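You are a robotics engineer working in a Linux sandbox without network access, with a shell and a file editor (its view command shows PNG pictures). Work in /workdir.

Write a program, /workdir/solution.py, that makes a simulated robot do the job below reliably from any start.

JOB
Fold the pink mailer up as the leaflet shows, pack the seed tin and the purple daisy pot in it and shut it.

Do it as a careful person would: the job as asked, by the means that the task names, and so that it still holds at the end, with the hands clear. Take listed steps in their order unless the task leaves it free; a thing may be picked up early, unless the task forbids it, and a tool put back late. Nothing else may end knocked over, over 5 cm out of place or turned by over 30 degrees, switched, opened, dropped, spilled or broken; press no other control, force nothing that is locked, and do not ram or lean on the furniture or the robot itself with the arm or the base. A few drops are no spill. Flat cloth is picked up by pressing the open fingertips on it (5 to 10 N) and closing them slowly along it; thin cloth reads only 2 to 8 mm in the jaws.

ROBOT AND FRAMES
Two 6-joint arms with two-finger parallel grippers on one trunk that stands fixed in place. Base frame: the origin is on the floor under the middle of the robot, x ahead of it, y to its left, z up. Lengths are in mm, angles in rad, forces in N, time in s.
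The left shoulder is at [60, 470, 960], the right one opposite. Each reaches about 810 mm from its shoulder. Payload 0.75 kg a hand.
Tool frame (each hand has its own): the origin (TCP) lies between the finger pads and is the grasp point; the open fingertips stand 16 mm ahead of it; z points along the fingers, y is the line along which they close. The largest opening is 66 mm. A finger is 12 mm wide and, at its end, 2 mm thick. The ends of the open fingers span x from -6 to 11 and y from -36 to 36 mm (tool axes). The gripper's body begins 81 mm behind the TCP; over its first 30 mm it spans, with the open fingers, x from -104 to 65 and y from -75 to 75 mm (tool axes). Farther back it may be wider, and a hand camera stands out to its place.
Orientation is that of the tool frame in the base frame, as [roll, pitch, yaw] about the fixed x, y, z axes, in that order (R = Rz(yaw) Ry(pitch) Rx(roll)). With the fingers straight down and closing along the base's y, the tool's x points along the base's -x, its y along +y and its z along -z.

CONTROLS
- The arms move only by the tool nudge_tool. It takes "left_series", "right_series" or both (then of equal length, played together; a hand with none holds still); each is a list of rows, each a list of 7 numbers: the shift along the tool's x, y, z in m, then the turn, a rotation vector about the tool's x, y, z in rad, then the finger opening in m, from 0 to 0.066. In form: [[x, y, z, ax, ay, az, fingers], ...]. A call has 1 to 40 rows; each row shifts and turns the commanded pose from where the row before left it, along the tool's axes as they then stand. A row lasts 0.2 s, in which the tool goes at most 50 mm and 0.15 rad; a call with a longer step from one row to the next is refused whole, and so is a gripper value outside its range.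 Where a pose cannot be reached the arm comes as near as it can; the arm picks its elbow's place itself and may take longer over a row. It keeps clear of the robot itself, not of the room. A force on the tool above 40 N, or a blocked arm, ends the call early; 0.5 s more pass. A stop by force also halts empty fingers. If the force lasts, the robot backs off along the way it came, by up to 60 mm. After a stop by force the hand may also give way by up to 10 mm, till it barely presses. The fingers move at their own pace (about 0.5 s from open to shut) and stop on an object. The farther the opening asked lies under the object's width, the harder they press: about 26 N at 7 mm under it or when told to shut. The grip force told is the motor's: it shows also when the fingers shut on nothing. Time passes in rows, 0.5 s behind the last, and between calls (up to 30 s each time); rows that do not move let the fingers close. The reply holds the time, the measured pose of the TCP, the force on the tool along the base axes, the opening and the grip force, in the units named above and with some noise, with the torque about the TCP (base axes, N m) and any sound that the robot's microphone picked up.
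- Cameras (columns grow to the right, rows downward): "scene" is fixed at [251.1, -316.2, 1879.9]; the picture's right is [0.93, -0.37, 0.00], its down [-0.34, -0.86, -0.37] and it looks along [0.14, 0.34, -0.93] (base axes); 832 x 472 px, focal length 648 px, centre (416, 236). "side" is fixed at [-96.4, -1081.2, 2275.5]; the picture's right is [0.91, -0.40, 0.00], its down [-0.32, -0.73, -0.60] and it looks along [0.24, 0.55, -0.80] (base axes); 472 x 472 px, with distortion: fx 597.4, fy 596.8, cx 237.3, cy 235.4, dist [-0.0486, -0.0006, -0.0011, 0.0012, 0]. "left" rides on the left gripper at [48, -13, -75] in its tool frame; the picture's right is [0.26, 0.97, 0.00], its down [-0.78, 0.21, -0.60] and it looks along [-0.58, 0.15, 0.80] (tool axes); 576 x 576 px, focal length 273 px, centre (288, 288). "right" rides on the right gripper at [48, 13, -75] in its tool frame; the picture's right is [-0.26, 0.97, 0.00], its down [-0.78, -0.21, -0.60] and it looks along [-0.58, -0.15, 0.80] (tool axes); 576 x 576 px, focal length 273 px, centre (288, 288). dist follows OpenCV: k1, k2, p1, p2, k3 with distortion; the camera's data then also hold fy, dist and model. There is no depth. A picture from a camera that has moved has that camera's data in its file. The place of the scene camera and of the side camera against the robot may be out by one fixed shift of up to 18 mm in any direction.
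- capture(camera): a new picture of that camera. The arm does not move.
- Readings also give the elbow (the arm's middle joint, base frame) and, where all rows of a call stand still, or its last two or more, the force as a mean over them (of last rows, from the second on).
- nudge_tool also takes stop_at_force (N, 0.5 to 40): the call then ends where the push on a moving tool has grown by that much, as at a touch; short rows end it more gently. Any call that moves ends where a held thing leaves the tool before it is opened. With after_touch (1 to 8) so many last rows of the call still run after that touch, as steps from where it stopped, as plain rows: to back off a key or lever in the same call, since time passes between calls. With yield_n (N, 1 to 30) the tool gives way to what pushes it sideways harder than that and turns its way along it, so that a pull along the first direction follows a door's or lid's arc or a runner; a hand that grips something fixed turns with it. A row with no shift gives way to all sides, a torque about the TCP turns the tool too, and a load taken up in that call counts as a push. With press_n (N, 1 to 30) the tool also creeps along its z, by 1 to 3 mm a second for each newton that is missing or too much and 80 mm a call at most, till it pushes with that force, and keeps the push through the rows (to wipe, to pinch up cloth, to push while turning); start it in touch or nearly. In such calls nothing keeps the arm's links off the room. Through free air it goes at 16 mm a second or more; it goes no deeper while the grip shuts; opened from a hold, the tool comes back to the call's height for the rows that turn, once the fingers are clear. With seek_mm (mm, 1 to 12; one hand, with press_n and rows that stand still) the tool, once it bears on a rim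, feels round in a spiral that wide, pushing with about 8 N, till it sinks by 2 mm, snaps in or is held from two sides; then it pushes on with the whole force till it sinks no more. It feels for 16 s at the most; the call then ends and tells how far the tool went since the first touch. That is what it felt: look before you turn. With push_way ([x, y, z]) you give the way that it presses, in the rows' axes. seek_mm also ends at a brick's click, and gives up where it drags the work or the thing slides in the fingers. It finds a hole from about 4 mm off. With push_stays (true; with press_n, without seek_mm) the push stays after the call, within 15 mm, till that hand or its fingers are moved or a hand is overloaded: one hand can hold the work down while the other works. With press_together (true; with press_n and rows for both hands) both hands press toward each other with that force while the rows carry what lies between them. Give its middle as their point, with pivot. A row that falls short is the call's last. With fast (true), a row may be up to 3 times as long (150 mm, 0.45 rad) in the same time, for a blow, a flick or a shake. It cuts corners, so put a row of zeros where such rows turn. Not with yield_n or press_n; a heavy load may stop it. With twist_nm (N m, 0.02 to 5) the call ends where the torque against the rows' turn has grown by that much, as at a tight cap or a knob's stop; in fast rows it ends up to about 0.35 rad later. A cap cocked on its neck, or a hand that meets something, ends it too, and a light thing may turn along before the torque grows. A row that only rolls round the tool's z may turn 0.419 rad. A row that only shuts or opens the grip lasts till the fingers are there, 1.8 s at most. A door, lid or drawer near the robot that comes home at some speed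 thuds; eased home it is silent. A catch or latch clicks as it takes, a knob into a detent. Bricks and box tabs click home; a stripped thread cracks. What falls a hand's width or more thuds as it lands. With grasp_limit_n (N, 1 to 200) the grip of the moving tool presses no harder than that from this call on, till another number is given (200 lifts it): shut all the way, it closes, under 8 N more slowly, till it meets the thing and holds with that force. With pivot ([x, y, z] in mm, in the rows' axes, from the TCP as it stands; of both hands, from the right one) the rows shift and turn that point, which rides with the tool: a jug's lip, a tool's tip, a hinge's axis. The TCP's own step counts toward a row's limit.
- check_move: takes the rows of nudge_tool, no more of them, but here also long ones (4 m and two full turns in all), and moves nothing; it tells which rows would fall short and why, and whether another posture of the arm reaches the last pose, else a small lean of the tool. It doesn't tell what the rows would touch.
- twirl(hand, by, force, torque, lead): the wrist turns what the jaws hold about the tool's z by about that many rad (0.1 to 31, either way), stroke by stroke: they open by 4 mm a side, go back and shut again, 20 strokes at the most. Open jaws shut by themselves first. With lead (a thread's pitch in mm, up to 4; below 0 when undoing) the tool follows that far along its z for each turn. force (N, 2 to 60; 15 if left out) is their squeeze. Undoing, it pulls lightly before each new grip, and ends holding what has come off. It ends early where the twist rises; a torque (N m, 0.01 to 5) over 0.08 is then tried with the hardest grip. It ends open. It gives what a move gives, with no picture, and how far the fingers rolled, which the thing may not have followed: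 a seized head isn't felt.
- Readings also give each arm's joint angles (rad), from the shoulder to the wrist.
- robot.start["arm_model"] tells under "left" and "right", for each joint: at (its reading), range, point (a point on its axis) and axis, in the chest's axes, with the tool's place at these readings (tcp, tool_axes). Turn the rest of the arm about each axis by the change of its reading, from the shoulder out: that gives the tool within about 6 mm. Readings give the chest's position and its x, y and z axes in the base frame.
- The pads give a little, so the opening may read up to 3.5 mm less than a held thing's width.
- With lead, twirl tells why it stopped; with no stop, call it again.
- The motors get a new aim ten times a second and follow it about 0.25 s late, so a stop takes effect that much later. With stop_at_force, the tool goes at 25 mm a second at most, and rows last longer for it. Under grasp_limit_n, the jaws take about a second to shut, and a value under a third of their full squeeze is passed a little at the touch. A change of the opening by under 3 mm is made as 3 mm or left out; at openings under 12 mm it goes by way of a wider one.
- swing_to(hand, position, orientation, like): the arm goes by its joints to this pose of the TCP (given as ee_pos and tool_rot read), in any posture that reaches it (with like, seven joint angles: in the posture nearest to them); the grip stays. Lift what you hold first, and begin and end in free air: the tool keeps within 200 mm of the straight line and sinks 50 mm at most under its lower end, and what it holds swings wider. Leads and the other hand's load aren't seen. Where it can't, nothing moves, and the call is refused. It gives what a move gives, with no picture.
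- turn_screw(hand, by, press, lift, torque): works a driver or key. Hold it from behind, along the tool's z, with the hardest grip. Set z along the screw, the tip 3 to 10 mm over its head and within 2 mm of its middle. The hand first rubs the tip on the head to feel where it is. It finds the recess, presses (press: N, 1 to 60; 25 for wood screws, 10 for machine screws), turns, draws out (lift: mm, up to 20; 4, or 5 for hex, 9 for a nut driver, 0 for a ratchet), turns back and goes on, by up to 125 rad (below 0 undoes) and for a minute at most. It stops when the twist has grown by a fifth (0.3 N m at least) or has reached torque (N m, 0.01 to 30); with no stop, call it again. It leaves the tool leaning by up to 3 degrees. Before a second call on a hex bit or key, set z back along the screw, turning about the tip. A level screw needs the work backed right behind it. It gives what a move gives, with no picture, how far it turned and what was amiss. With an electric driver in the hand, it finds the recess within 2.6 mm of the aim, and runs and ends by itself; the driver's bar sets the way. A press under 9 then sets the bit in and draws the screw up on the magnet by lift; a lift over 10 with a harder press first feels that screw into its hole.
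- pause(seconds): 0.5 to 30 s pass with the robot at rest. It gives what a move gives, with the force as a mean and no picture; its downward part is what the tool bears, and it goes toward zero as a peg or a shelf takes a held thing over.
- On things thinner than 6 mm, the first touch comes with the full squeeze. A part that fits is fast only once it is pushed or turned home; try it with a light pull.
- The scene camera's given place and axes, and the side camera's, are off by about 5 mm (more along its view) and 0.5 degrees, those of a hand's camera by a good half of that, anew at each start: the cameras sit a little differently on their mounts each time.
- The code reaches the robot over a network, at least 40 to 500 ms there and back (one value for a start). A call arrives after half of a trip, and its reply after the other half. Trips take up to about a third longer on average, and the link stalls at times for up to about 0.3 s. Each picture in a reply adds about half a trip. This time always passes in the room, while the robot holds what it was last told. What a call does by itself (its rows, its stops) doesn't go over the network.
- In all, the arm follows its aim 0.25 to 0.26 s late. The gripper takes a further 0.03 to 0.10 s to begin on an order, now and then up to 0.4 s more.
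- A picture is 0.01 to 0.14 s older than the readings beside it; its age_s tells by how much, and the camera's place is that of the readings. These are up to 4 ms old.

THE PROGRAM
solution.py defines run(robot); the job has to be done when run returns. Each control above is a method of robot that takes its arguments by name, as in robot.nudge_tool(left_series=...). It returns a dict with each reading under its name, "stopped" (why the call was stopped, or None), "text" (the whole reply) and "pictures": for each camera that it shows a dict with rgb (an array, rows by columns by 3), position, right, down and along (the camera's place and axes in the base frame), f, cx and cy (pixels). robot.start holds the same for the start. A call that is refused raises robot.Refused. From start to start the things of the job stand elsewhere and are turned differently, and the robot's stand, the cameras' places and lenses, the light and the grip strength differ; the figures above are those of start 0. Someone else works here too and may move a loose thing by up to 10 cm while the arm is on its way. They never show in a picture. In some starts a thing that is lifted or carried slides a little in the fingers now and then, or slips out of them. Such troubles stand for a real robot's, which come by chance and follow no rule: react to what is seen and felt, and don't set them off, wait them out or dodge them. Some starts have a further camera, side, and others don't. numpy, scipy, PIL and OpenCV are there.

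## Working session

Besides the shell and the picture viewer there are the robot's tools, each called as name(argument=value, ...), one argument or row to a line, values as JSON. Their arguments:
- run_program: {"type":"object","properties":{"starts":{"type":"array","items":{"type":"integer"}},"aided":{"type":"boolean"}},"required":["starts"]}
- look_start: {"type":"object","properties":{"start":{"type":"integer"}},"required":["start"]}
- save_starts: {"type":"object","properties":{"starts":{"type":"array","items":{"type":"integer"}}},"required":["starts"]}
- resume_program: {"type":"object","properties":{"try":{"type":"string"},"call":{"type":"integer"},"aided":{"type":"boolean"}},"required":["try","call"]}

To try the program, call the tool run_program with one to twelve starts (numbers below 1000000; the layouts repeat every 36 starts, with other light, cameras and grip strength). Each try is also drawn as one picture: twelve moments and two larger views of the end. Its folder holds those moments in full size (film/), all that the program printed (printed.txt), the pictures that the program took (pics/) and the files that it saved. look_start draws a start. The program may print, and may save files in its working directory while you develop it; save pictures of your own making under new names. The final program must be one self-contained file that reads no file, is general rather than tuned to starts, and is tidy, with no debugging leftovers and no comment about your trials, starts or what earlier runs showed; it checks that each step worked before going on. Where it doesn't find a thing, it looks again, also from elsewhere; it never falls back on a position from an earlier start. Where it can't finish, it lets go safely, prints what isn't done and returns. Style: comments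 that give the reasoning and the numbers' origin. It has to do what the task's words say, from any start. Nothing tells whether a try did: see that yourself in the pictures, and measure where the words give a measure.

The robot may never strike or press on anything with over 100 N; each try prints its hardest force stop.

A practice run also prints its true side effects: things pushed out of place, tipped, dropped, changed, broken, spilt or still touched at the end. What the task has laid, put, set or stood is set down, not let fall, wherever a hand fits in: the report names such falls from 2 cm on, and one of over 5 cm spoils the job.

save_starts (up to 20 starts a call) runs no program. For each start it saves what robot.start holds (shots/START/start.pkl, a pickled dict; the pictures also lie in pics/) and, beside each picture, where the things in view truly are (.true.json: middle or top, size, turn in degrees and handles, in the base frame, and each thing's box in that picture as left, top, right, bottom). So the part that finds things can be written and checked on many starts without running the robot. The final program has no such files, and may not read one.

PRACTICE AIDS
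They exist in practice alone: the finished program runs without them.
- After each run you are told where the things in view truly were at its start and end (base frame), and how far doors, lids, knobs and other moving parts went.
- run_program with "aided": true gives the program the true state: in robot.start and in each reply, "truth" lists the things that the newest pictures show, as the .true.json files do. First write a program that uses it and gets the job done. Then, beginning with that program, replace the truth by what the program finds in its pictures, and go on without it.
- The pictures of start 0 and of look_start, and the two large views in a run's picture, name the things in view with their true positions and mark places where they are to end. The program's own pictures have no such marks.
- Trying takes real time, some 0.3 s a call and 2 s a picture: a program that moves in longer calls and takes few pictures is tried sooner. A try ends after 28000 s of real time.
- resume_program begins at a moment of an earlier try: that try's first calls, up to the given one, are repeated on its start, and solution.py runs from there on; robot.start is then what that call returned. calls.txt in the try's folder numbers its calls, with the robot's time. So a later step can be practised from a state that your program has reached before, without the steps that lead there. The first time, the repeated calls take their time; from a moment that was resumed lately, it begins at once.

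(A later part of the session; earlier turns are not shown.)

run_program(
  starts=[1044,1045,1048,1051,1054,1057,1060,1063,1066,1069,1072,1075],
)

```text
start 1044: the program ran to its end; ended at 1119 s after 632 calls; force stops 0; side effects: none; picture: runs/084_start1044/film.png
truly, at the start (base frame, mm): pink mailer middle [319.0, 202.0, 741.0], turned -98.0 degrees; seed tin middle [332.0, -81.0, 749.0], turned 105.0 degrees; pink mailer inside top [323.0, 201.0, 743.0], turned -98.0 degrees; purple daisy pot middle [492.0, 3.0, 758.0], turned 118.0 degrees; pink mailer left back ear middle [418.0, 294.0, 741.0], turned to 0.0 degrees (shut 90.0, open 0.0); pink mailer left outer wall middle [335.0, 317.0, 741.0], turned to -0.0 degrees (shut 90.0, open 0.0); pink mailer back wall middle [405.0, 190.0, 741.0], turned to -0.0 degrees (shut 90.0, open 0.0); pink mailer left wall top middle [340.0, 353.0, 741.0], turned to 0.0 degrees (shut 90.0, open 0.0); pink mailer left inner wall middle [344.0, 387.0, 741.0], turned to 0.0 degrees (shut 90.0, open 0.0); pink mailer left lid wing middle [502.0, 274.0, 741.0], turned to 0.0 degrees (shut 90.0, open 0.0); pink mailer left front ear middle [249.0, 316.0, 741.0], turned to -0.0 degrees (shut 90.0, open 0.0); pink mailer lid middle [489.0, 179.0, 741.0], turned to -0.0 degrees (shut 90.0, open 0.0); pink mailer front wall middle [234.0, 213.0, 741.0], turned to 0.0 degrees (shut 90.0, open 0.0); pink mailer right back ear middle [390.0, 88.0, 741.0], turned to 0.0 degrees (shut 90.0, open 0.0); pink mailer right outer wall middle [304.0, 87.0, 741.0], turned to -0.0 degrees (shut 90.0, open 0.0); pink mailer right lid wing middle [477.0, 84.0, 741.0], turned to 0.0 degrees (shut 90.0, open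 0.0)
truly, at the end (base frame, mm): pink mailer middle [395.0, 8.0, 741.0], turned -94.0 degrees; seed tin middle [393.0, -9.0, 752.0], turned 93.0 degrees; pink mailer inside top [399.0, 7.0, 743.0], turned -94.0 degrees; purple daisy pot middle [421.0, 40.0, 761.0], turned 128.0 degrees; pink mailer right wall top middle [390.0, -72.0, 806.0], turned to 92.9 degrees (shut 90.0, open 0.0); pink mailer left wall top middle [401.0, 88.0, 806.0], turned to 93.0 degrees (shut 90.0, open 0.0); pink mailer right outer wall middle [390.0, -76.0, 774.0], turned to 89.6 degrees (shut 90.0, open 0.0); pink mailer right back ear middle [420.0, -74.0, 772.0], turned to 89.5 degrees (shut 90.0, open 0.0); pink mailer right lid wing middle [392.0, -64.0, 780.0], turned to 91.9 degrees (shut 90.0, open 0.0); pink mailer right inner wall middle [390.0, -69.0, 774.0], turned to 86.5 degrees (shut 90.0, open 0.0); pink mailer left outer wall middle [401.0, 91.0, 774.0], turned to 89.6 degrees (shut 90.0, open 0.0); pink mailer left lid wing middle [401.0, 79.0, 780.0], turned to 91.5 degrees (shut 90.0, open 0.0); pink mailer left inner wall middle [400.0, 84.0, 774.0], turned to 86.3 degrees (shut 90.0, open 0.0); pink mailer right front ear middle [360.0, -70.0, 773.0], turned to 89.8 degrees (shut 90.0, open 0.0); pink mailer left back ear middle [430.0, 85.0, 772.0], turned to 89.8 degrees (shut 90.0, open 0.0); pink mailer left front ear middle [370.0, 89.0, 773.0], turned to 89.8 degrees (shut 90.0, open 0.0)
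truly, parts that move: pink mailer left back ear turns from 90 (shut) to 0 (open) degrees: 0 at the start, -17.9 to 172 on the way, 89.8 at the end; pink mailer left outer wall turns from 90 (shut) to 0 (open) degrees: -0 at the start, -0 to 90.7 on the way, 89.6 at the end; pink mailer back wall turns from 90 (shut) to 0 (open) degrees: -0 at the start, -0 to 150.1 on the way, 91.2 at the end; pink mailer left wall top turns from 90 (shut) to 0 (open) degrees: 0 at the start, 0 to 94.1 on the way, 93 at the end; pink mailer left inner wall turns from 90 (shut) to 0 (open) degrees: 0 at the start, 0 to 109.6 on the way, 86.3 at the end; pink mailer left lid wing turns from 90 (shut) to 0 (open) degrees: 0 at the start, -4.8 to 172 on the way, 91.5 at the end; pink mailer left front ear turns from 90 (shut) to 0 (open) degrees: -0 at the start, -14.2 to 172 on the way, 89.8 at the end; pink mailer lid turns from 90 (shut) to 0 (open) degrees: -0 at the start, -10.1 to 91.4 on the way, 91.3 at the end
The mailer is folded, packed and shut.

start 1045: the program ran to its end; ended at 1186 s after 608 calls; force stops 0; side effects: none; picture: runs/084_start1045/film.png
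truly, at the start (base frame, mm): pink mailer middle [346.0, 153.0, 741.0], turned -101.0 degrees; seed tin middle [590.0, -151.0, 749.0], turned 140.0 degrees; pink mailer inside top [350.0, 153.0, 743.0], turned -101.0 degrees; purple daisy pot middle [440.0, -94.0, 758.0], turned -90.0 degrees; pink mailer left outer wall middle [368.0, 267.0, 741.0], turned to -0.0 degrees (shut 90.0, open 0.0); pink mailer back wall middle [431.0, 137.0, 741.0], turned to -0.0 degrees (shut 90.0, open 0.0); pink mailer left back ear middle [449.0, 239.0, 741.0], turned to 0.0 degrees (shut 90.0, open 0.0); pink mailer front wall middle [261.0, 170.0, 741.0], turned to 0.0 degrees (shut 90.0, open 0.0); pink mailer left wall top middle [375.0, 302.0, 741.0], turned to 0.0 degrees (shut 90.0, open 0.0); pink mailer left front ear middle [282.0, 271.0, 741.0], turned to -0.0 degrees (shut 90.0, open 0.0); pink mailer left inner wall middle [381.0, 337.0, 741.0], turned to 0.0 degrees (shut 90.0, open 0.0); pink mailer right outer wall middle [324.0, 39.0, 741.0], turned to -0.0 degrees (shut 90.0, open 0.0); pink mailer right back ear middle [410.0, 35.0, 741.0], turned to 0.0 degrees (shut 90.0, open 0.0); pink mailer lid middle [514.0, 121.0, 741.0], turned to -0.0 degrees (shut 90.0, open 0.0); pink mailer left lid wing middle [533.0, 215.0, 741.0], turned to 0.0 degrees (shut 90.0, open 0.0); pink mailer right front ear middle [243.0, 67.0, 741.0], turned to -0.0 degrees (shut 90.0, open 0.0)
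truly, at the end (base frame, mm): pink mailer middle [375.0, 15.0, 741.0], turned -94.0 degrees; seed tin middle [371.0, -3.0, 752.0], turned 125.0 degrees; pink mailer inside top [379.0, 15.0, 743.0], turned -94.0 degrees; purple daisy pot middle [396.0, 42.0, 761.0], turned -84.0 degrees; pink mailer right wall top middle [369.0, -65.0, 806.0], turned to 92.9 degrees (shut 90.0, open 0.0); pink mailer left wall top middle [380.0, 95.0, 806.0], turned to 93.2 degrees (shut 90.0, open 0.0); pink mailer right outer wall middle [369.0, -68.0, 774.0], turned to 89.6 degrees (shut 90.0, open 0.0); pink mailer right back ear middle [399.0, -67.0, 772.0], turned to 89.5 degrees (shut 90.0, open 0.0); pink mailer right lid wing middle [371.0, -56.0, 780.0], turned to 92.3 degrees (shut 90.0, open 0.0); pink mailer left outer wall middle [381.0, 98.0, 774.0], turned to 89.6 degrees (shut 90.0, open 0.0); pink mailer right inner wall middle [369.0, -61.0, 774.0], turned to 86.4 degrees (shut 90.0, open 0.0); pink mailer left lid wing middle [381.0, 85.0, 780.0], turned to 93.3 degrees (shut 90.0, open 0.0); pink mailer left inner wall middle [380.0, 91.0, 774.0], turned to 86.2 degrees (shut 90.0, open 0.0); pink mailer left front ear middle [350.0, 97.0, 773.0], turned to 89.5 degrees (shut 90.0, open 0.0); pink mailer left back ear middle [410.0, 93.0, 772.0], turned to 89.5 degrees (shut 90.0, open 0.0); pink mailer right front ear middle [339.0, -62.0, 773.0], turned to 90.0 degrees (shut 90.0, open 0.0)
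truly, parts that move: pink mailer left outer wall turns from 90 (shut) to 0 (open) degrees: -0 at the start, -0 to 90.5 on the way, 89.6 at the end; pink mailer back wall turns from 90 (shut) to 0 (open) degrees: -0 at the start, -0 to 150 on the way, 91.2 at the end; pink mailer left back ear turns from 90 (shut) to 0 (open) degrees: 0 at the start, -18.6 to 172 on the way, 89.5 at the end; pink mailer front wall turns from 90 (shut) to 0 (open) degrees: 0 at the start, 0 to 144.5 on the way, 89.3 at the end; pink mailer left wall top turns from 90 (shut) to 0 (open) degrees: 0 at the start, 0 to 98 on the way, 93.2 at the end; pink mailer left front ear turns from 90 (shut) to 0 (open) degrees: -0 at the start, -13.7 to 172 on the way, 89.5 at the end; pink mailer left inner wall turns from 90 (shut) to 0 (open) degrees: 0 at the start, 0 to 109.3 on the way, 86.2 at the end; pink mailer right outer wall turns from 90 (shut) to 0 (open) degrees: -0 at the start, -0.1 to 90.4 on the way, 89.6 at the end
The mailer is folded, packed and shut.

start 1048: the program ran to its end; ended at 1299 s after 657 calls; force stops 0; side effects: none; picture: runs/084_start1048/film.png
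truly, at the start (base frame, mm): pink mailer middle [324.0, 155.0, 741.0], turned -97.0 degrees; seed tin middle [366.0, -114.0, 749.0], turned -155.0 degrees; pink mailer inside top [328.0, 155.0, 743.0], turned -97.0 degrees; purple daisy pot middle [537.0, -58.0, 758.0], turned -86.0 degrees; pink mailer right inner wall middle [301.0, -30.0, 742.0], turned to -0.0 degrees (shut 90.0, open 0.0); pink mailer left outer wall middle [338.0, 270.0, 741.0], turned to -0.0 degrees (shut 90.0, open 0.0); pink mailer left back ear middle [421.0, 248.0, 741.0], turned to 0.0 degrees (shut 90.0, open 0.0); pink mailer right wall top middle [305.0, 5.0, 742.0], turned to -0.0 degrees (shut 90.0, open 0.0); pink mailer left wall top middle [343.0, 306.0, 741.0], turned to -0.0 degrees (shut 90.0, open 0.0); pink mailer back wall middle [410.0, 145.0, 741.0], turned to 0.0 degrees (shut 90.0, open 0.0); pink mailer left front ear middle [252.0, 269.0, 742.0], turned to 0.0 degrees (shut 90.0, open 0.0); pink mailer right outer wall middle [310.0, 40.0, 742.0], turned to -0.0 degrees (shut 90.0, open 0.0); pink mailer left inner wall middle [347.0, 341.0, 741.0], turned to -0.0 degrees (shut 90.0, open 0.0); pink mailer front wall middle [238.0, 166.0, 741.0], turned to 0.0 degrees (shut 90.0, open 0.0); pink mailer right back ear middle [396.0, 42.0, 742.0], turned to 0.0 degrees (shut 90.0, open 0.0); pink mailer left lid wing middle [506.0, 229.0, 742.0], turned to 0.0 degrees (shut 90.0, open 0.0)
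truly, at the end (base frame, mm): pink mailer middle [396.0, 13.0, 741.0], turned -92.0 degrees; seed tin middle [394.0, -5.0, 752.0], turned -166.0 degrees; pink mailer inside top [400.0, 12.0, 743.0], turned -92.0 degrees; purple daisy pot middle [419.0, 40.0, 761.0], turned -84.0 degrees; pink mailer right wall top middle [394.0, -68.0, 806.0], turned to 93.6 degrees (shut 90.0, open 0.0); pink mailer left wall top middle [399.0, 93.0, 806.0], turned to 90.7 degrees (shut 90.0, open 0.0); pink mailer right outer wall middle [394.0, -71.0, 774.0], turned to 89.6 degrees (shut 90.0, open 0.0); pink mailer right back ear middle [424.0, -68.0, 772.0], turned to 89.5 degrees (shut 90.0, open 0.0); pink mailer right lid wing middle [396.0, -58.0, 780.0], turned to 92.5 degrees (shut 90.0, open 0.0); pink mailer right inner wall middle [394.0, -64.0, 774.0], turned to 85.7 degrees (shut 90.0, open 0.0); pink mailer left outer wall middle [399.0, 96.0, 774.0], turned to 89.6 degrees (shut 90.0, open 0.0); pink mailer left lid wing middle [400.0, 84.0, 780.0], turned to 92.1 degrees (shut 90.0, open 0.0); pink mailer left back ear middle [428.0, 92.0, 772.0], turned to 89.5 degrees (shut 90.0, open 0.0); pink mailer left inner wall middle [398.0, 89.0, 774.0], turned to 88.6 degrees (shut 90.0, open 0.0); pink mailer right front ear middle [364.0, -67.0, 773.0], turned to 89.7 degrees (shut 90.0, open 0.0); pink mailer left front ear middle [368.0, 93.0, 773.0], turned to 89.6 degrees (shut 90.0, open 0.0)
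truly, parts that move: pink mailer right inner wall turns from 90 (shut) to 0 (open) degrees: -0 at the start, -0 to 109.3 on the way, 85.7 at the end; pink mailer left outer wall turns from 90 (shut) to 0 (open) degrees: -0 at the start, -0 to 90.5 on the way, 89.6 at the end; pink mailer left back ear turns from 90 (shut) to 0 (open) degrees: 0 at the start, -15 to 172 on the way, 89.5 at the end; pink mailer right wall top turns from 90 (shut) to 0 (open) degrees: -0 at the start, -0 to 98.1 on the way, 93.6 at the end; pink mailer left wall top turns from 90 (shut) to 0 (open) degrees: -0 at the start, -0 to 93 on the way, 90.7 at the end; pink mailer back wall turns from 90 (shut) to 0 (open) degrees: 0 at the start, 0 to 148 on the way, 90.2 at the end; pink mailer left front ear turns from 90 (shut) to 0 (open) degrees: 0 at the start, -14.7 to 172 on the way, 89.6 at the end; pink mailer right outer wall turns from 90 (shut) to 0 (open) degrees: -0 at the start, -3.1 to 90.5 on the way, 89.6 at the end
The mailer is folded, packed and shut.

start 1051: the program ran to its end; ended at 1312 s after 643 calls; force stops 0; side effects: none; picture: runs/084_start1051/film.png
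truly, at the start (base frame, mm): pink mailer middle [384.0, 85.0, 741.0], turned -68.0 degrees; seed tin middle [313.0, -127.0, 749.0], turned -131.0 degrees; pink mailer inside top [387.0, 87.0, 743.0], turned -68.0 degrees; purple daisy pot middle [637.0, -179.0, 758.0], turned -119.0 degrees; pink mailer front wall middle [304.0, 53.0, 741.0], turned to 0.0 degrees (shut 90.0, open 0.0); pink mailer left front ear middle [266.0, 150.0, 741.0], turned to -0.0 degrees (shut 90.0, open 0.0); pink mailer left outer wall middle [341.0, 193.0, 741.0], turned to -0.0 degrees (shut 90.0, open 0.0); pink mailer left wall top middle [327.0, 226.0, 741.0], turned to 0.0 degrees (shut 90.0, open 0.0); pink mailer right front ear middle [343.0, -43.0, 741.0], turned to -0.0 degrees (shut 90.0, open 0.0); pink mailer left inner wall middle [314.0, 259.0, 741.0], turned to 0.0 degrees (shut 90.0, open 0.0); pink mailer back wall middle [464.0, 117.0, 741.0], turned to -0.0 degrees (shut 90.0, open 0.0); pink mailer right outer wall middle [427.0, -22.0, 741.0], turned to -0.0 degrees (shut 90.0, open 0.0); pink mailer left back ear middle [424.0, 213.0, 741.0], turned to 0.0 degrees (shut 90.0, open 0.0); pink mailer right wall top middle [440.0, -56.0, 741.0], turned to 0.0 degrees (shut 90.0, open 0.0); pink mailer right back ear middle [501.0, 20.0, 741.0], turned to 0.0 degrees (shut 90.0, open 0.0); pink mailer right inner wall middle [453.0, -88.0, 741.0], turned to 0.0 degrees (shut 90.0, open 0.0)
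truly, at the end (base frame, mm): pink mailer middle [394.0, 8.0, 741.0], turned -93.0 degrees; seed tin middle [389.0, -9.0, 752.0], turned -145.0 degrees; pink mailer inside top [398.0, 8.0, 743.0], turned -93.0 degrees; purple daisy pot middle [415.0, 39.0, 761.0], turned -112.0 degrees; pink mailer right wall top middle [390.0, -72.0, 806.0], turned to 93.2 degrees (shut 90.0, open 0.0); pink mailer left wall top middle [399.0, 88.0, 806.0], turned to 93.1 degrees (shut 90.0, open 0.0); pink mailer right outer wall middle [390.0, -75.0, 774.0], turned to 89.6 degrees (shut 90.0, open 0.0); pink mailer right back ear middle [420.0, -73.0, 772.0], turned to 89.9 degrees (shut 90.0, open 0.0); pink mailer right lid wing middle [392.0, -62.0, 780.0], turned to 93.0 degrees (shut 90.0, open 0.0); pink mailer right inner wall middle [390.0, -68.0, 774.0], turned to 86.2 degrees (shut 90.0, open 0.0); pink mailer left outer wall middle [399.0, 92.0, 774.0], turned to 89.6 degrees (shut 90.0, open 0.0); pink mailer left lid wing middle [399.0, 79.0, 780.0], turned to 93.6 degrees (shut 90.0, open 0.0); pink mailer left inner wall middle [398.0, 85.0, 774.0], turned to 86.3 degrees (shut 90.0, open 0.0); pink mailer left back ear middle [428.0, 87.0, 772.0], turned to 89.7 degrees (shut 90.0, open 0.0); pink mailer right front ear middle [360.0, -70.0, 773.0], turned to 89.9 degrees (shut 90.0, open 0.0); pink mailer left front ear middle [368.0, 90.0, 773.0], turned to 89.7 degrees (shut 90.0, open 0.0)
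truly, parts that move: pink mailer front wall turns from 90 (shut) to 0 (open) degrees: 0 at the start, 0 to 141.8 on the way, 89.2 at the end; pink mailer left front ear turns from 90 (shut) to 0 (open) degrees: -0 at the start, -8.1 to 172 on the way, 89.7 at the end; pink mailer left outer wall turns from 90 (shut) to 0 (open) degrees: -0 at the start, -0 to 90.5 on the way, 89.6 at the end; pink mailer left wall top turns from 90 (shut) to 0 (open) degrees: 0 at the start, 0 to 94.2 on the way, 93.1 at the end; pink mailer right front ear turns from 90 (shut) to 0 (open) degrees: -0 at the start, -8.7 to 172 on the way, 89.9 at the end; pink mailer left inner wall turns from 90 (shut) to 0 (open) degrees: 0 at the start, 0 to 109.3 on the way, 86.3 at the end; pink mailer back wall turns from 90 (shut) to 0 (open) degrees: -0 at the start, -0 to 150.7 on the way, 91.2 at the end; pink mailer right outer wall turns from 90 (shut) to 0 (open) degrees: -0 at the start, -1.5 to 90.6 on the way, 89.6 at the end
The mailer is folded, packed and shut.

start 1054: the program ran to its end; ended at 1384 s after 641 calls; force stops 1, the hardest at 40 N; side effects: none; picture: runs/084_start1054/film.png
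truly, at the start (base frame, mm): pink mailer middle [316.0, 40.0, 741.0], turned -66.0 degrees; seed tin middle [510.0, -41.0, 749.0], turned -77.0 degrees; pink mailer inside top [320.0, 42.0, 743.0], turned -66.0 degrees; purple daisy pot middle [582.0, -50.0, 758.0], turned 8.0 degrees; pink mailer left back ear middle [351.0, 170.0, 741.0], turned to 0.0 degrees (shut 90.0, open 0.0); pink mailer left lid wing middle [433.0, 198.0, 741.0], turned to 0.0 degrees (shut 90.0, open 0.0); pink mailer left outer wall middle [268.0, 146.0, 741.0], turned to -0.0 degrees (shut 90.0, open 0.0); pink mailer left wall top middle [254.0, 179.0, 741.0], turned to 0.0 degrees (shut 90.0, open 0.0); pink mailer left inner wall middle [239.0, 211.0, 741.0], turned to 0.0 degrees (shut 90.0, open 0.0); pink mailer back wall middle [395.0, 76.0, 741.0], turned to -0.0 degrees (shut 90.0, open 0.0); pink mailer lid middle [472.0, 111.0, 741.0], turned to -0.0 degrees (shut 90.0, open 0.0); pink mailer left front ear middle [196.0, 100.0, 741.0], turned to -0.0 degrees (shut 90.0, open 0.0); pink mailer tuck flap middle [546.0, 144.0, 741.0], turned to -0.0 degrees (shut 90.0, open 0.0); pink mailer right back ear middle [436.0, -19.0, 741.0], turned to 0.0 degrees (shut 90.0, open 0.0); pink mailer front wall middle [238.0, 5.0, 741.0], turned to 0.0 degrees (shut 90.0, open 0.0); pink mailer right lid wing middle [512.0, 23.0, 741.0], turned to 0.0 degrees (shut 90.0, open 0.0)
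truly, at the end (base frame, mm): pink mailer middle [374.0, 13.0, 741.0], turned -92.0 degrees; seed tin middle [369.0, -7.0, 752.0], turned -88.0 degrees; pink mailer inside top [378.0, 12.0, 743.0], turned -92.0 degrees; purple daisy pot middle [395.0, 40.0, 761.0], turned 17.0 degrees; pink mailer right wall top middle [371.0, -68.0, 806.0], turned to 92.9 degrees (shut 90.0, open 0.0); pink mailer left wall top middle [377.0, 93.0, 806.0], turned to 93.2 degrees (shut 90.0, open 0.0); pink mailer right outer wall middle [371.0, -71.0, 774.0], turned to 89.6 degrees (shut 90.0, open 0.0); pink mailer left outer wall middle [377.0, 96.0, 774.0], turned to 89.6 degrees (shut 90.0, open 0.0); pink mailer right back ear middle [401.0, -68.0, 772.0], turned to 89.9 degrees (shut 90.0, open 0.0); pink mailer right lid wing middle [373.0, -58.0, 780.0], turned to 94.3 degrees (shut 90.0, open 0.0); pink mailer right inner wall middle [371.0, -64.0, 774.0], turned to 86.5 degrees (shut 90.0, open 0.0); pink mailer left lid wing middle [378.0, 83.0, 780.0], turned to 93.5 degrees (shut 90.0, open 0.0); pink mailer left inner wall middle [377.0, 89.0, 774.0], turned to 86.2 degrees (shut 90.0, open 0.0); pink mailer left back ear middle [406.0, 91.0, 772.0], turned to 90.0 degrees (shut 90.0, open 0.0); pink mailer left front ear middle [346.0, 94.0, 773.0], turned to 89.8 degrees (shut 90.0, open 0.0); pink mailer right front ear middle [341.0, -66.0, 773.0], turned to 89.6 degrees (shut 90.0, open 0.0)
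truly, parts that move: pink mailer left back ear turns from 90 (shut) to 0 (open) degrees: 0 at the start, -18.6 to 172 on the way, 90 at the end; pink mailer left lid wing turns from 90 (shut) to 0 (open) degrees: 0 at the start, -3.2 to 172 on the way, 93.5 at the end; pink mailer left outer wall turns from 90 (shut) to 0 (open) degrees: -0 at the start, -0 to 90.6 on the way, 89.6 at the end; pink mailer left wall top turns from 90 (shut) to 0 (open) degrees: 0 at the start, 0 to 94.3 on the way, 93.2 at the end; pink mailer left inner wall turns from 90 (shut) to 0 (open) degrees: 0 at the start, 0 to 111.1 on the way, 86.2 at the end; pink mailer back wall turns from 90 (shut) to 0 (open) degrees: -0 at the start, -0 to 150.1 on the way, 90.4 at the end; pink mailer lid turns from 90 (shut) to 0 (open) degrees: -0 at the start, -9.5 to 91.4 on the way, 91.3 at the end; pink mailer left front ear turns from 90 (shut) to 0 (open) degrees: -0 at the start, -10.5 to 172 on the way, 89.8 at the end
The mailer is folded, packed and shut.

start 1057: the program ran to its end; ended at 1308 s after 644 calls; force stops 0; side effects: none; picture: runs/084_start1057/film.png
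truly, at the start (base frame, mm): pink mailer middle [345.0, 136.0, 741.0], turned -114.0 degrees; seed tin middle [327.0, -131.0, 749.0], turned 90.0 degrees; pink mailer inside top [348.0, 134.0, 743.0], turned -114.0 degrees; purple daisy pot middle [422.0, -105.0, 758.0], turned 58.0 degrees; pink mailer right inner wall middle [270.0, -36.0, 741.0], turned to 0.0 degrees (shut 90.0, open 0.0); pink mailer right back ear middle [381.0, 6.0, 741.0], turned to 0.0 degrees (shut 90.0, open 0.0); pink mailer right wall top middle [284.0, -4.0, 741.0], turned to 0.0 degrees (shut 90.0, open 0.0); pink mailer right outer wall middle [298.0, 29.0, 741.0], turned to -0.0 degrees (shut 90.0, open 0.0); pink mailer right lid wing middle [463.0, -21.0, 741.0], turned to 0.0 degrees (shut 90.0, open 0.0); pink mailer back wall middle [424.0, 101.0, 741.0], turned to -0.0 degrees (shut 90.0, open 0.0); pink mailer right front ear middle [225.0, 75.0, 741.0], turned to -0.0 degrees (shut 90.0, open 0.0); pink mailer front wall middle [266.0, 170.0, 741.0], turned to 0.0 degrees (shut 90.0, open 0.0); pink mailer lid middle [502.0, 67.0, 741.0], turned to -0.0 degrees (shut 90.0, open 0.0); pink mailer left front ear middle [308.0, 265.0, 741.0], turned to -0.0 degrees (shut 90.0, open 0.0); pink mailer left outer wall middle [391.0, 242.0, 741.0], turned to -0.0 degrees (shut 90.0, open 0.0); pink mailer left back ear middle [464.0, 197.0, 741.0], turned to 0.0 degrees (shut 90.0, open 0.0)
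truly, at the end (base frame, mm): pink mailer middle [382.0, 12.0, 741.0], turned -90.0 degrees; seed tin middle [380.0, -5.0, 752.0], turned 79.0 degrees; pink mailer inside top [386.0, 12.0, 743.0], turned -90.0 degrees; purple daisy pot middle [401.0, 41.0, 761.0], turned 70.0 degrees; pink mailer right wall top middle [382.0, -68.0, 806.0], turned to 92.8 degrees (shut 90.0, open 0.0); pink mailer left wall top middle [381.0, 92.0, 806.0], turned to 93.4 degrees (shut 90.0, open 0.0); pink mailer right outer wall middle [382.0, -71.0, 774.0], turned to 89.6 degrees (shut 90.0, open 0.0); pink mailer left outer wall middle [381.0, 96.0, 774.0], turned to 89.6 degrees (shut 90.0, open 0.0); pink mailer right lid wing middle [383.0, -59.0, 780.0], turned to 92.5 degrees (shut 90.0, open 0.0); pink mailer right back ear middle [411.0, -68.0, 772.0], turned to 89.5 degrees (shut 90.0, open 0.0); pink mailer right inner wall middle [382.0, -64.0, 774.0], turned to 86.5 degrees (shut 90.0, open 0.0); pink mailer left lid wing middle [383.0, 82.0, 780.0], turned to 94.2 degrees (shut 90.0, open 0.0); pink mailer left back ear middle [411.0, 92.0, 772.0], turned to 89.9 degrees (shut 90.0, open 0.0); pink mailer left inner wall middle [381.0, 89.0, 774.0], turned to 85.9 degrees (shut 90.0, open 0.0); pink mailer right front ear middle [351.0, -68.0, 773.0], turned to 89.5 degrees (shut 90.0, open 0.0); pink mailer left front ear middle [351.0, 92.0, 773.0], turned to 90.0 degrees (shut 90.0, open 0.0)
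truly, parts that move: pink mailer right inner wall turns from 90 (shut) to 0 (open) degrees: 0 at the start, 0 to 109.4 on the way, 86.5 at the end; pink mailer right back ear turns from 90 (shut) to 0 (open) degrees: 0 at the start, -27.9 to 172 on the way, 89.5 at the end; pink mailer right wall top turns from 90 (shut) to 0 (open) degrees: 0 at the start, 0 to 99.2 on the way, 92.8 at the end; pink mailer right outer wall turns from 90 (shut) to 0 (open) degrees: -0 at the start, -2.1 to 90.4 on the way, 89.6 at the end; pink mailer right lid wing turns from 90 (shut) to 0 (open) degrees: 0 at the start, 0 to 172 on the way, 92.5 at the end; pink mailer back wall turns from 90 (shut) to 0 (open) degrees: -0 at the start, -0 to 149.2 on the way, 90.4 at the end; pink mailer right front ear turns from 90 (shut) to 0 (open) degrees: -0 at the start, -10.7 to 172 on the way, 89.5 at the end; pink mailer front wall turns from 90 (shut) to 0 (open) degrees: 0 at the start, 0 to 142.8 on the way, 89.3 at the end
The mailer is folded, packed and shut.

start 1060: the program ran to its end; ended at 1226 s after 664 calls; force stops 0; side effects: none; picture: runs/084_start1060/film.png
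truly, at the start (base frame, mm): pink mailer middle [243.0, 57.0, 741.0], turned -102.0 degrees; seed tin middle [280.0, -279.0, 749.0], turned 53.0 degrees; pink mailer inside top [247.0, 56.0, 743.0], turned -102.0 degrees; purple daisy pot middle [309.0, -193.0, 758.0], turned 173.0 degrees; pink mailer back wall middle [328.0, 39.0, 741.0], turned to -0.0 degrees (shut 90.0, open 0.0); pink mailer lid middle [411.0, 22.0, 741.0], turned to -0.0 degrees (shut 90.0, open 0.0); pink mailer right back ear middle [305.0, -62.0, 741.0], turned to 0.0 degrees (shut 90.0, open 0.0); pink mailer right lid wing middle [392.0, -72.0, 741.0], turned to 0.0 degrees (shut 90.0, open 0.0); pink mailer left back ear middle [347.0, 141.0, 741.0], turned to 0.0 degrees (shut 90.0, open 0.0); pink mailer left lid wing middle [430.0, 116.0, 741.0], turned to 0.0 degrees (shut 90.0, open 0.0); pink mailer tuck flap middle [490.0, 6.0, 741.0], turned to -0.0 degrees (shut 90.0, open 0.0); pink mailer right outer wall middle [220.0, -57.0, 741.0], turned to -0.0 degrees (shut 90.0, open 0.0); pink mailer left outer wall middle [267.0, 170.0, 741.0], turned to -0.0 degrees (shut 90.0, open 0.0); pink mailer right wall top middle [212.0, -92.0, 741.0], turned to 0.0 degrees (shut 90.0, open 0.0); pink mailer left wall top middle [274.0, 206.0, 741.0], turned to 0.0 degrees (shut 90.0, open 0.0); pink mailer front wall middle [159.0, 74.0, 741.0], turned to 0.0 degrees (shut 90.0, open 0.0)
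truly, at the end (base frame, mm): pink mailer middle [390.0, 3.0, 741.0], turned -91.0 degrees; seed tin middle [389.0, -17.0, 752.0], turned 32.0 degrees; pink mailer inside top [394.0, 3.0, 743.0], turned -91.0 degrees; purple daisy pot middle [411.0, 32.0, 761.0], turned 173.0 degrees; pink mailer left wall top middle [392.0, 83.0, 806.0], turned to 91.2 degrees (shut 90.0, open 0.0); pink mailer right wall top middle [388.0, -77.0, 806.0], turned to 93.3 degrees (shut 90.0, open 0.0); pink mailer right outer wall middle [387.0, -80.0, 774.0], turned to 89.6 degrees (shut 90.0, open 0.0); pink mailer left outer wall middle [392.0, 87.0, 774.0], turned to 89.6 degrees (shut 90.0, open 0.0); pink mailer right back ear middle [417.0, -78.0, 772.0], turned to 89.5 degrees (shut 90.0, open 0.0); pink mailer right lid wing middle [389.0, -68.0, 780.0], turned to 92.4 degrees (shut 90.0, open 0.0); pink mailer left lid wing middle [393.0, 74.0, 780.0], turned to 93.3 degrees (shut 90.0, open 0.0); pink mailer left inner wall middle [392.0, 80.0, 774.0], turned to 88.2 degrees (shut 90.0, open 0.0); pink mailer right inner wall middle [388.0, -73.0, 774.0], turned to 86.1 degrees (shut 90.0, open 0.0); pink mailer left back ear middle [421.0, 83.0, 772.0], turned to 89.6 degrees (shut 90.0, open 0.0); pink mailer left front ear middle [361.0, 84.0, 773.0], turned to 89.6 degrees (shut 90.0, open 0.0); pink mailer right front ear middle [357.0, -76.0, 773.0], turned to 89.5 degrees (shut 90.0, open 0.0)
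truly, parts that move: pink mailer back wall turns from 90 (shut) to 0 (open) degrees: -0 at the start, -0 to 149.3 on the way, 90.5 at the end; pink mailer lid turns from 90 (shut) to 0 (open) degrees: -0 at the start, -8 to 91.4 on the way, 91.3 at the end; pink mailer right back ear turns from 90 (shut) to 0 (open) degrees: 0 at the start, -28.4 to 172 on the way, 89.5 at the end; pink mailer right lid wing turns from 90 (shut) to 0 (open) degrees: 0 at the start, 0 to 172 on the way, 92.4 at the end; pink mailer left back ear turns from 90 (shut) to 0 (open) degrees: 0 at the start, -17.1 to 172 on the way, 89.6 at the end; pink mailer left lid wing turns from 90 (shut) to 0 (open) degrees: 0 at the start, -3.2 to 172 on the way, 93.3 at the end; pink mailer tuck flap turns from 90 (shut) to 0 (open) degrees: -0 at the start, -0 to 107.3 on the way, 88.3 at the end; pink mailer right outer wall turns from 90 (shut) to 0 (open) degrees: -0 at the start, -0.1 to 90.4 on the way, 89.6 at the end
trying again to move the seed tin aside: the seed tin is not in the jaws
The mailer is folded, packed and shut.

start 1063: the program ran to its end; ended at 1158 s after 659 calls; force stops 0; side effects: none; picture: runs/084_start1063/film.png
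truly, at the start (base frame, mm): pink mailer middle [347.0, 144.0, 741.0], turned -57.0 degrees; seed tin middle [525.0, -200.0, 749.0], turned 171.0 degrees; pink mailer inside top [350.0, 146.0, 743.0], turned -57.0 degrees; purple daisy pot middle [540.0, -74.0, 758.0], turned 115.0 degrees; pink mailer front wall middle [275.0, 97.0, 741.0], turned to 0.0 degrees (shut 90.0, open 0.0); pink mailer left outer wall middle [283.0, 241.0, 741.0], turned to -0.0 degrees (shut 90.0, open 0.0); pink mailer back wall middle [420.0, 191.0, 741.0], turned to -0.0 degrees (shut 90.0, open 0.0); pink mailer left front ear middle [219.0, 184.0, 741.0], turned to -0.0 degrees (shut 90.0, open 0.0); pink mailer right outer wall middle [411.0, 47.0, 741.0], turned to -0.0 degrees (shut 90.0, open 0.0); pink mailer right front ear middle [333.0, 10.0, 741.0], turned to -0.0 degrees (shut 90.0, open 0.0); pink mailer left back ear middle [361.0, 277.0, 741.0], turned to 0.0 degrees (shut 90.0, open 0.0); pink mailer left wall top middle [264.0, 271.0, 741.0], turned to 0.0 degrees (shut 90.0, open 0.0); pink mailer right back ear middle [475.0, 104.0, 741.0], turned to 0.0 degrees (shut 90.0, open 0.0); pink mailer right wall top middle [430.0, 17.0, 741.0], turned to 0.0 degrees (shut 90.0, open 0.0); pink mailer left inner wall middle [244.0, 300.0, 741.0], turned to 0.0 degrees (shut 90.0, open 0.0); pink mailer lid middle [490.0, 238.0, 741.0], turned to -0.0 degrees (shut 90.0, open 0.0)
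truly, at the end (base frame, mm): pink mailer middle [387.0, 14.0, 741.0], turned -91.0 degrees; seed tin middle [381.0, -3.0, 752.0], turned 161.0 degrees; pink mailer inside top [391.0, 14.0, 743.0], turned -91.0 degrees; purple daisy pot middle [408.0, 47.0, 761.0], turned 123.0 degrees; pink mailer right wall top middle [385.0, -67.0, 806.0], turned to 91.8 degrees (shut 90.0, open 0.0); pink mailer left wall top middle [389.0, 94.0, 806.0], turned to 92.9 degrees (shut 90.0, open 0.0); pink mailer right outer wall middle [385.0, -70.0, 774.0], turned to 89.6 degrees (shut 90.0, open 0.0); pink mailer right lid wing middle [386.0, -58.0, 780.0], turned to 91.5 degrees (shut 90.0, open 0.0); pink mailer left outer wall middle [389.0, 97.0, 774.0], turned to 89.6 degrees (shut 90.0, open 0.0); pink mailer right back ear middle [414.0, -67.0, 772.0], turned to 89.5 degrees (shut 90.0, open 0.0); pink mailer right inner wall middle [385.0, -63.0, 774.0], turned to 87.6 degrees (shut 90.0, open 0.0); pink mailer left inner wall middle [389.0, 90.0, 774.0], turned to 86.5 degrees (shut 90.0, open 0.0); pink mailer left back ear middle [418.0, 93.0, 772.0], turned to 89.5 degrees (shut 90.0, open 0.0); pink mailer left lid wing middle [390.0, 81.0, 781.0], turned to 100.7 degrees (shut 90.0, open 0.0); pink mailer right front ear middle [354.0, -66.0, 773.0], turned to 89.5 degrees (shut 90.0, open 0.0); pink mailer left front ear middle [358.0, 94.0, 773.0], turned to 89.5 degrees (shut 90.0, open 0.0)
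truly, parts that move: pink mailer front wall turns from 90 (shut) to 0 (open) degrees: 0 at the start, 0 to 143 on the way, 89.2 at the end; pink mailer left outer wall turns from 90 (shut) to 0 (open) degrees: -0 at the start, -0.9 to 90.7 on the way, 89.6 at the end; pink mailer back wall turns from 90 (shut) to 0 (open) degrees: -0 at the start, -0 to 149.2 on the way, 91.1 at the end; pink mailer left front ear turns from 90 (shut) to 0 (open) degrees: -0 at the start, -10.5 to 172 on the way, 89.5 at the end; pink mailer right outer wall turns from 90 (shut) to 0 (open) degrees: -0 at the start, -1.2 to 90.4 on the way, 89.6 at the end; pink mailer right front ear turns from 90 (shut) to 0 (open) degrees: -0 at the start, -11 to 172 on the way, 89.5 at the end; pink mailer left back ear turns from 90 (shut) to 0 (open) degrees: 0 at the start, -16.8 to 172 on the way, 89.5 at the end; pink mailer left wall top turns from 90 (shut) to 0 (open) degrees: 0 at the start, 0 to 94 on the way, 92.9 at the end
The mailer is folded, packed and shut.

start 1066: the program ran to its end; ended at 1399 s after 654 calls; force stops 0; side effects: none; picture: runs/084_start1066/film.png
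truly, at the start (base frame, mm): pink mailer middle [328.0, 54.0, 741.0], turned -74.0 degrees; seed tin middle [302.0, -198.0, 749.0], turned -1.0 degrees; pink mailer inside top [332.0, 55.0, 743.0], turned -74.0 degrees; purple daisy pot middle [403.0, -301.0, 758.0], turned -44.0 degrees; pink mailer back wall middle [411.0, 78.0, 741.0], turned to -0.0 degrees (shut 90.0, open 0.0); pink mailer front wall middle [245.0, 31.0, 741.0], turned to 0.0 degrees (shut 90.0, open 0.0); pink mailer right outer wall middle [359.0, -57.0, 741.0], turned to -0.0 degrees (shut 90.0, open 0.0); pink mailer left outer wall middle [296.0, 166.0, 741.0], turned to -0.0 degrees (shut 90.0, open 0.0); pink mailer right back ear middle [438.0, -22.0, 741.0], turned to 0.0 degrees (shut 90.0, open 0.0); pink mailer left back ear middle [381.0, 177.0, 741.0], turned to 0.0 degrees (shut 90.0, open 0.0); pink mailer right front ear middle [274.0, -69.0, 741.0], turned to -0.0 degrees (shut 90.0, open 0.0); pink mailer left front ear middle [218.0, 131.0, 741.0], turned to -0.0 degrees (shut 90.0, open 0.0); pink mailer right wall top middle [369.0, -92.0, 741.0], turned to 0.0 degrees (shut 90.0, open 0.0); pink mailer lid middle [493.0, 101.0, 741.0], turned to -0.0 degrees (shut 90.0, open 0.0); pink mailer left wall top middle [286.0, 200.0, 741.0], turned to 0.0 degrees (shut 90.0, open 0.0); pink mailer right lid wing middle [519.0, 9.0, 741.0], turned to 0.0 degrees (shut 90.0, open 0.0)
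truly, at the end (base frame, mm): pink mailer middle [380.0, 14.0, 741.0], turned -92.0 degrees; seed tin middle [375.0, -1.0, 752.0], turned -13.0 degrees; pink mailer inside top [384.0, 14.0, 743.0], turned -92.0 degrees; purple daisy pot middle [402.0, 46.0, 761.0], turned -52.0 degrees; pink mailer right wall top middle [378.0, -66.0, 806.0], turned to 92.9 degrees (shut 90.0, open 0.0); pink mailer left wall top middle [383.0, 94.0, 806.0], turned to 92.9 degrees (shut 90.0, open 0.0); pink mailer right outer wall middle [378.0, -70.0, 774.0], turned to 89.6 degrees (shut 90.0, open 0.0); pink mailer right back ear middle [408.0, -67.0, 772.0], turned to 89.5 degrees (shut 90.0, open 0.0); pink mailer right lid wing middle [380.0, -57.0, 780.0], turned to 93.1 degrees (shut 90.0, open 0.0); pink mailer left outer wall middle [383.0, 97.0, 774.0], turned to 89.6 degrees (shut 90.0, open 0.0); pink mailer right inner wall middle [378.0, -63.0, 774.0], turned to 86.5 degrees (shut 90.0, open 0.0); pink mailer left lid wing middle [384.0, 85.0, 780.0], turned to 92.7 degrees (shut 90.0, open 0.0); pink mailer right front ear middle [348.0, -65.0, 773.0], turned to 89.5 degrees (shut 90.0, open 0.0); pink mailer left back ear middle [412.0, 93.0, 772.0], turned to 90.0 degrees (shut 90.0, open 0.0); pink mailer left inner wall middle [382.0, 90.0, 774.0], turned to 86.4 degrees (shut 90.0, open 0.0); pink mailer left front ear middle [352.0, 95.0, 773.0], turned to 89.7 degrees (shut 90.0, open 0.0)
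truly, parts that move: pink mailer back wall turns from 90 (shut) to 0 (open) degrees: -0 at the start, -0 to 150.9 on the way, 90.2 at the end; pink mailer front wall turns from 90 (shut) to 0 (open) degrees: 0 at the start, 0 to 143.8 on the way, 89.3 at the end; pink mailer right outer wall turns from 90 (shut) to 0 (open) degrees: -0 at the start, -0.1 to 90.4 on the way, 89.6 at the end; pink mailer left outer wall turns from 90 (shut) to 0 (open) degrees: -0 at the start, -0 to 90.5 on the way, 89.6 at the end; pink mailer right back ear turns from 90 (shut) to 0 (open) degrees: 0 at the start, -33.6 to 172 on the way, 89.5 at the end; pink mailer left back ear turns from 90 (shut) to 0 (open) degrees: 0 at the start, -20.3 to 172 on the way, 90 at the end; pink mailer right front ear turns from 90 (shut) to 0 (open) degrees: -0 at the start, -12.6 to 172 on the way, 89.5 at the end; pink mailer left front ear turns from 90 (shut) to 0 (open) degrees: -0 at the start, -12.3 to 172 on the way, 89.7 at the end
trying again to move the purple daisy pot aside: the purple daisy pot is not in the jaws
The mailer is folded, packed and shut.

start 1069: the program ran to its end; ended at 479 s after 186 calls; force stops 0; side effects: none; picture: runs/084_start1069/film.png
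truly, at the start (base frame, mm): pink mailer middle [316.0, 165.0, 741.0], turned -87.0 degrees; seed tin middle [494.0, -2.0, 749.0], turned 75.0 degrees; pink mailer inside top [320.0, 165.0, 743.0], turned -87.0 degrees; purple daisy pot middle [359.0, -140.0, 758.0], turned -143.0 degrees; pink mailer right inner wall middle [325.0, -22.0, 741.0], turned to 0.0 degrees (shut 90.0, open 0.0); pink mailer right wall top middle [323.0, 13.0, 741.0], turned to 0.0 degrees (shut 90.0, open 0.0); pink mailer right outer wall middle [321.0, 49.0, 741.0], turned to -0.0 degrees (shut 90.0, open 0.0); pink mailer right back ear middle [406.0, 65.0, 741.0], turned to 0.0 degrees (shut 90.0, open 0.0); pink mailer right front ear middle [236.0, 57.0, 741.0], turned to -0.0 degrees (shut 90.0, open 0.0); pink mailer left back ear middle [396.0, 273.0, 741.0], turned to 0.0 degrees (shut 90.0, open 0.0); pink mailer left outer wall middle [311.0, 281.0, 741.0], turned to -0.0 degrees (shut 90.0, open 0.0); pink mailer back wall middle [403.0, 169.0, 741.0], turned to -0.0 degrees (shut 90.0, open 0.0); pink mailer left wall top middle [309.0, 317.0, 741.0], turned to 0.0 degrees (shut 90.0, open 0.0); pink mailer right lid wing middle [492.0, 77.0, 741.0], turned to 0.0 degrees (shut 90.0, open 0.0); pink mailer left front ear middle [226.0, 265.0, 741.0], turned to -0.0 degrees (shut 90.0, open 0.0); pink mailer left inner wall middle [307.0, 352.0, 741.0], turned to 0.0 degrees (shut 90.0, open 0.0)
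truly, at the end (base frame, mm): pink mailer middle [316.0, 165.0, 741.0], turned -87.0 degrees; seed tin middle [494.0, -2.0, 749.0], turned 75.0 degrees; pink mailer inside top [320.0, 165.0, 743.0], turned -87.0 degrees; purple daisy pot middle [359.0, -140.0, 758.0], turned -143.0 degrees; pink mailer left back ear middle [396.0, 273.0, 741.0], turned to 0.0 degrees (shut 90.0, open 0.0); pink mailer left lid wing middle [483.0, 269.0, 741.0], turned to 0.0 degrees (shut 90.0, open 0.0); pink mailer left outer wall middle [311.0, 281.0, 741.0], turned to -0.0 degrees (shut 90.0, open 0.0); pink mailer left wall top middle [309.0, 317.0, 741.0], turned to 0.0 degrees (shut 90.0, open 0.0); pink mailer left inner wall middle [307.0, 352.0, 741.0], turned to 0.0 degrees (shut 90.0, open 0.0); pink mailer back wall middle [403.0, 169.0, 741.0], turned to -0.0 degrees (shut 90.0, open 0.0); pink mailer lid middle [487.0, 173.0, 741.0], turned to -0.0 degrees (shut 90.0, open 0.0); pink mailer left front ear middle [226.0, 265.0, 741.0], turned to -0.0 degrees (shut 90.0, open 0.0); pink mailer tuck flap middle [568.0, 177.0, 741.0], turned to -0.0 degrees (shut 90.0, open 0.0); pink mailer front wall middle [230.0, 161.0, 741.0], turned to 0.0 degrees (shut 90.0, open 0.0); pink mailer right back ear middle [406.0, 65.0, 741.0], turned to 0.0 degrees (shut 90.0, open 0.0); pink mailer right lid wing middle [492.0, 77.0, 741.0], turned to 0.0 degrees (shut 90.0, open 0.0)
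truly, parts that move: pink mailer right inner wall turns from 90 (shut) to 0 (open) degrees: 0 at the start, 0 to 0 on the way, 0 at the end; pink mailer right wall top turns from 90 (shut) to 0 (open) degrees: 0 at the start, 0 to 0 on the way, 0 at the end; pink mailer right outer wall turns from 90 (shut) to 0 (open) degrees: -0 at the start, -0 to -0 on the way, -0 at the end; pink mailer right back ear turns from 90 (shut) to 0 (open) degrees: 0 at the start, 0 to 0 on the way, 0 at the end; pink mailer right front ear turns from 90 (shut) to 0 (open) degrees: -0 at the start, -0 to -0 on the way, -0 at the end; pink mailer left back ear turns from 90 (shut) to 0 (open) degrees: 0 at the start, 0 to 0 on the way, 0 at the end; pink mailer left outer wall turns from 90 (shut) to 0 (open) degrees: -0 at the start, -0 to -0 on the way, -0 at the end; pink mailer back wall turns from 90 (shut) to 0 (open) degrees: -0 at the start, -0 to -0 on the way, -0 at the end
trying again to find the mailer: the hands had too few good views of the blank
trying again to find the mailer: the hands had too few good views of the blank
trying again to find the mailer: the hands had too few good views of the blank
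trying again to find the mailer: the hands had too few good views of the blank
trying again to find the mailer: the hands had too few good views of the blank
trying again to find the mailer: the hands had too few good views of the blank
Not done: could not find the mailer, nor do what comes after it.

start 1072: the program ran to its end; ended at 1259 s after 604 calls; force stops 0; side effects: none; picture: runs/084_start1072/film.png
truly, at the start (base frame, mm): pink mailer middle [283.0, -14.0, 741.0], turned -79.0 degrees; seed tin middle [502.0, -223.0, 749.0], turned 93.0 degrees; pink mailer inside top [287.0, -13.0, 743.0], turned -79.0 degrees; purple daisy pot middle [577.0, -155.0, 758.0], turned 176.0 degrees; pink mailer left back ear middle [348.0, 104.0, 741.0], turned to 0.0 degrees (shut 90.0, open 0.0); pink mailer back wall middle [369.0, 2.0, 741.0], turned to -0.0 degrees (shut 90.0, open 0.0); pink mailer left outer wall middle [262.0, 100.0, 741.0], turned to -0.0 degrees (shut 90.0, open 0.0); pink mailer left lid wing middle [434.0, 112.0, 741.0], turned to 0.0 degrees (shut 90.0, open 0.0); pink mailer lid middle [452.0, 18.0, 741.0], turned to -0.0 degrees (shut 90.0, open 0.0); pink mailer left wall top middle [255.0, 135.0, 741.0], turned to 0.0 degrees (shut 90.0, open 0.0); pink mailer left inner wall middle [249.0, 170.0, 741.0], turned to 0.0 degrees (shut 90.0, open 0.0); pink mailer right back ear middle [386.0, -100.0, 741.0], turned to 0.0 degrees (shut 90.0, open 0.0); pink mailer left front ear middle [181.0, 72.0, 741.0], turned to -0.0 degrees (shut 90.0, open 0.0); pink mailer front wall middle [199.0, -30.0, 741.0], turned to 0.0 degrees (shut 90.0, open 0.0); pink mailer right lid wing middle [470.0, -77.0, 741.0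], turned to 0.0 degrees (shut 90.0, open 0.0); pink mailer tuck flap middle [532.0, 32.0, 741.0], turned to -0.0 degrees (shut 90.0, open 0.0)
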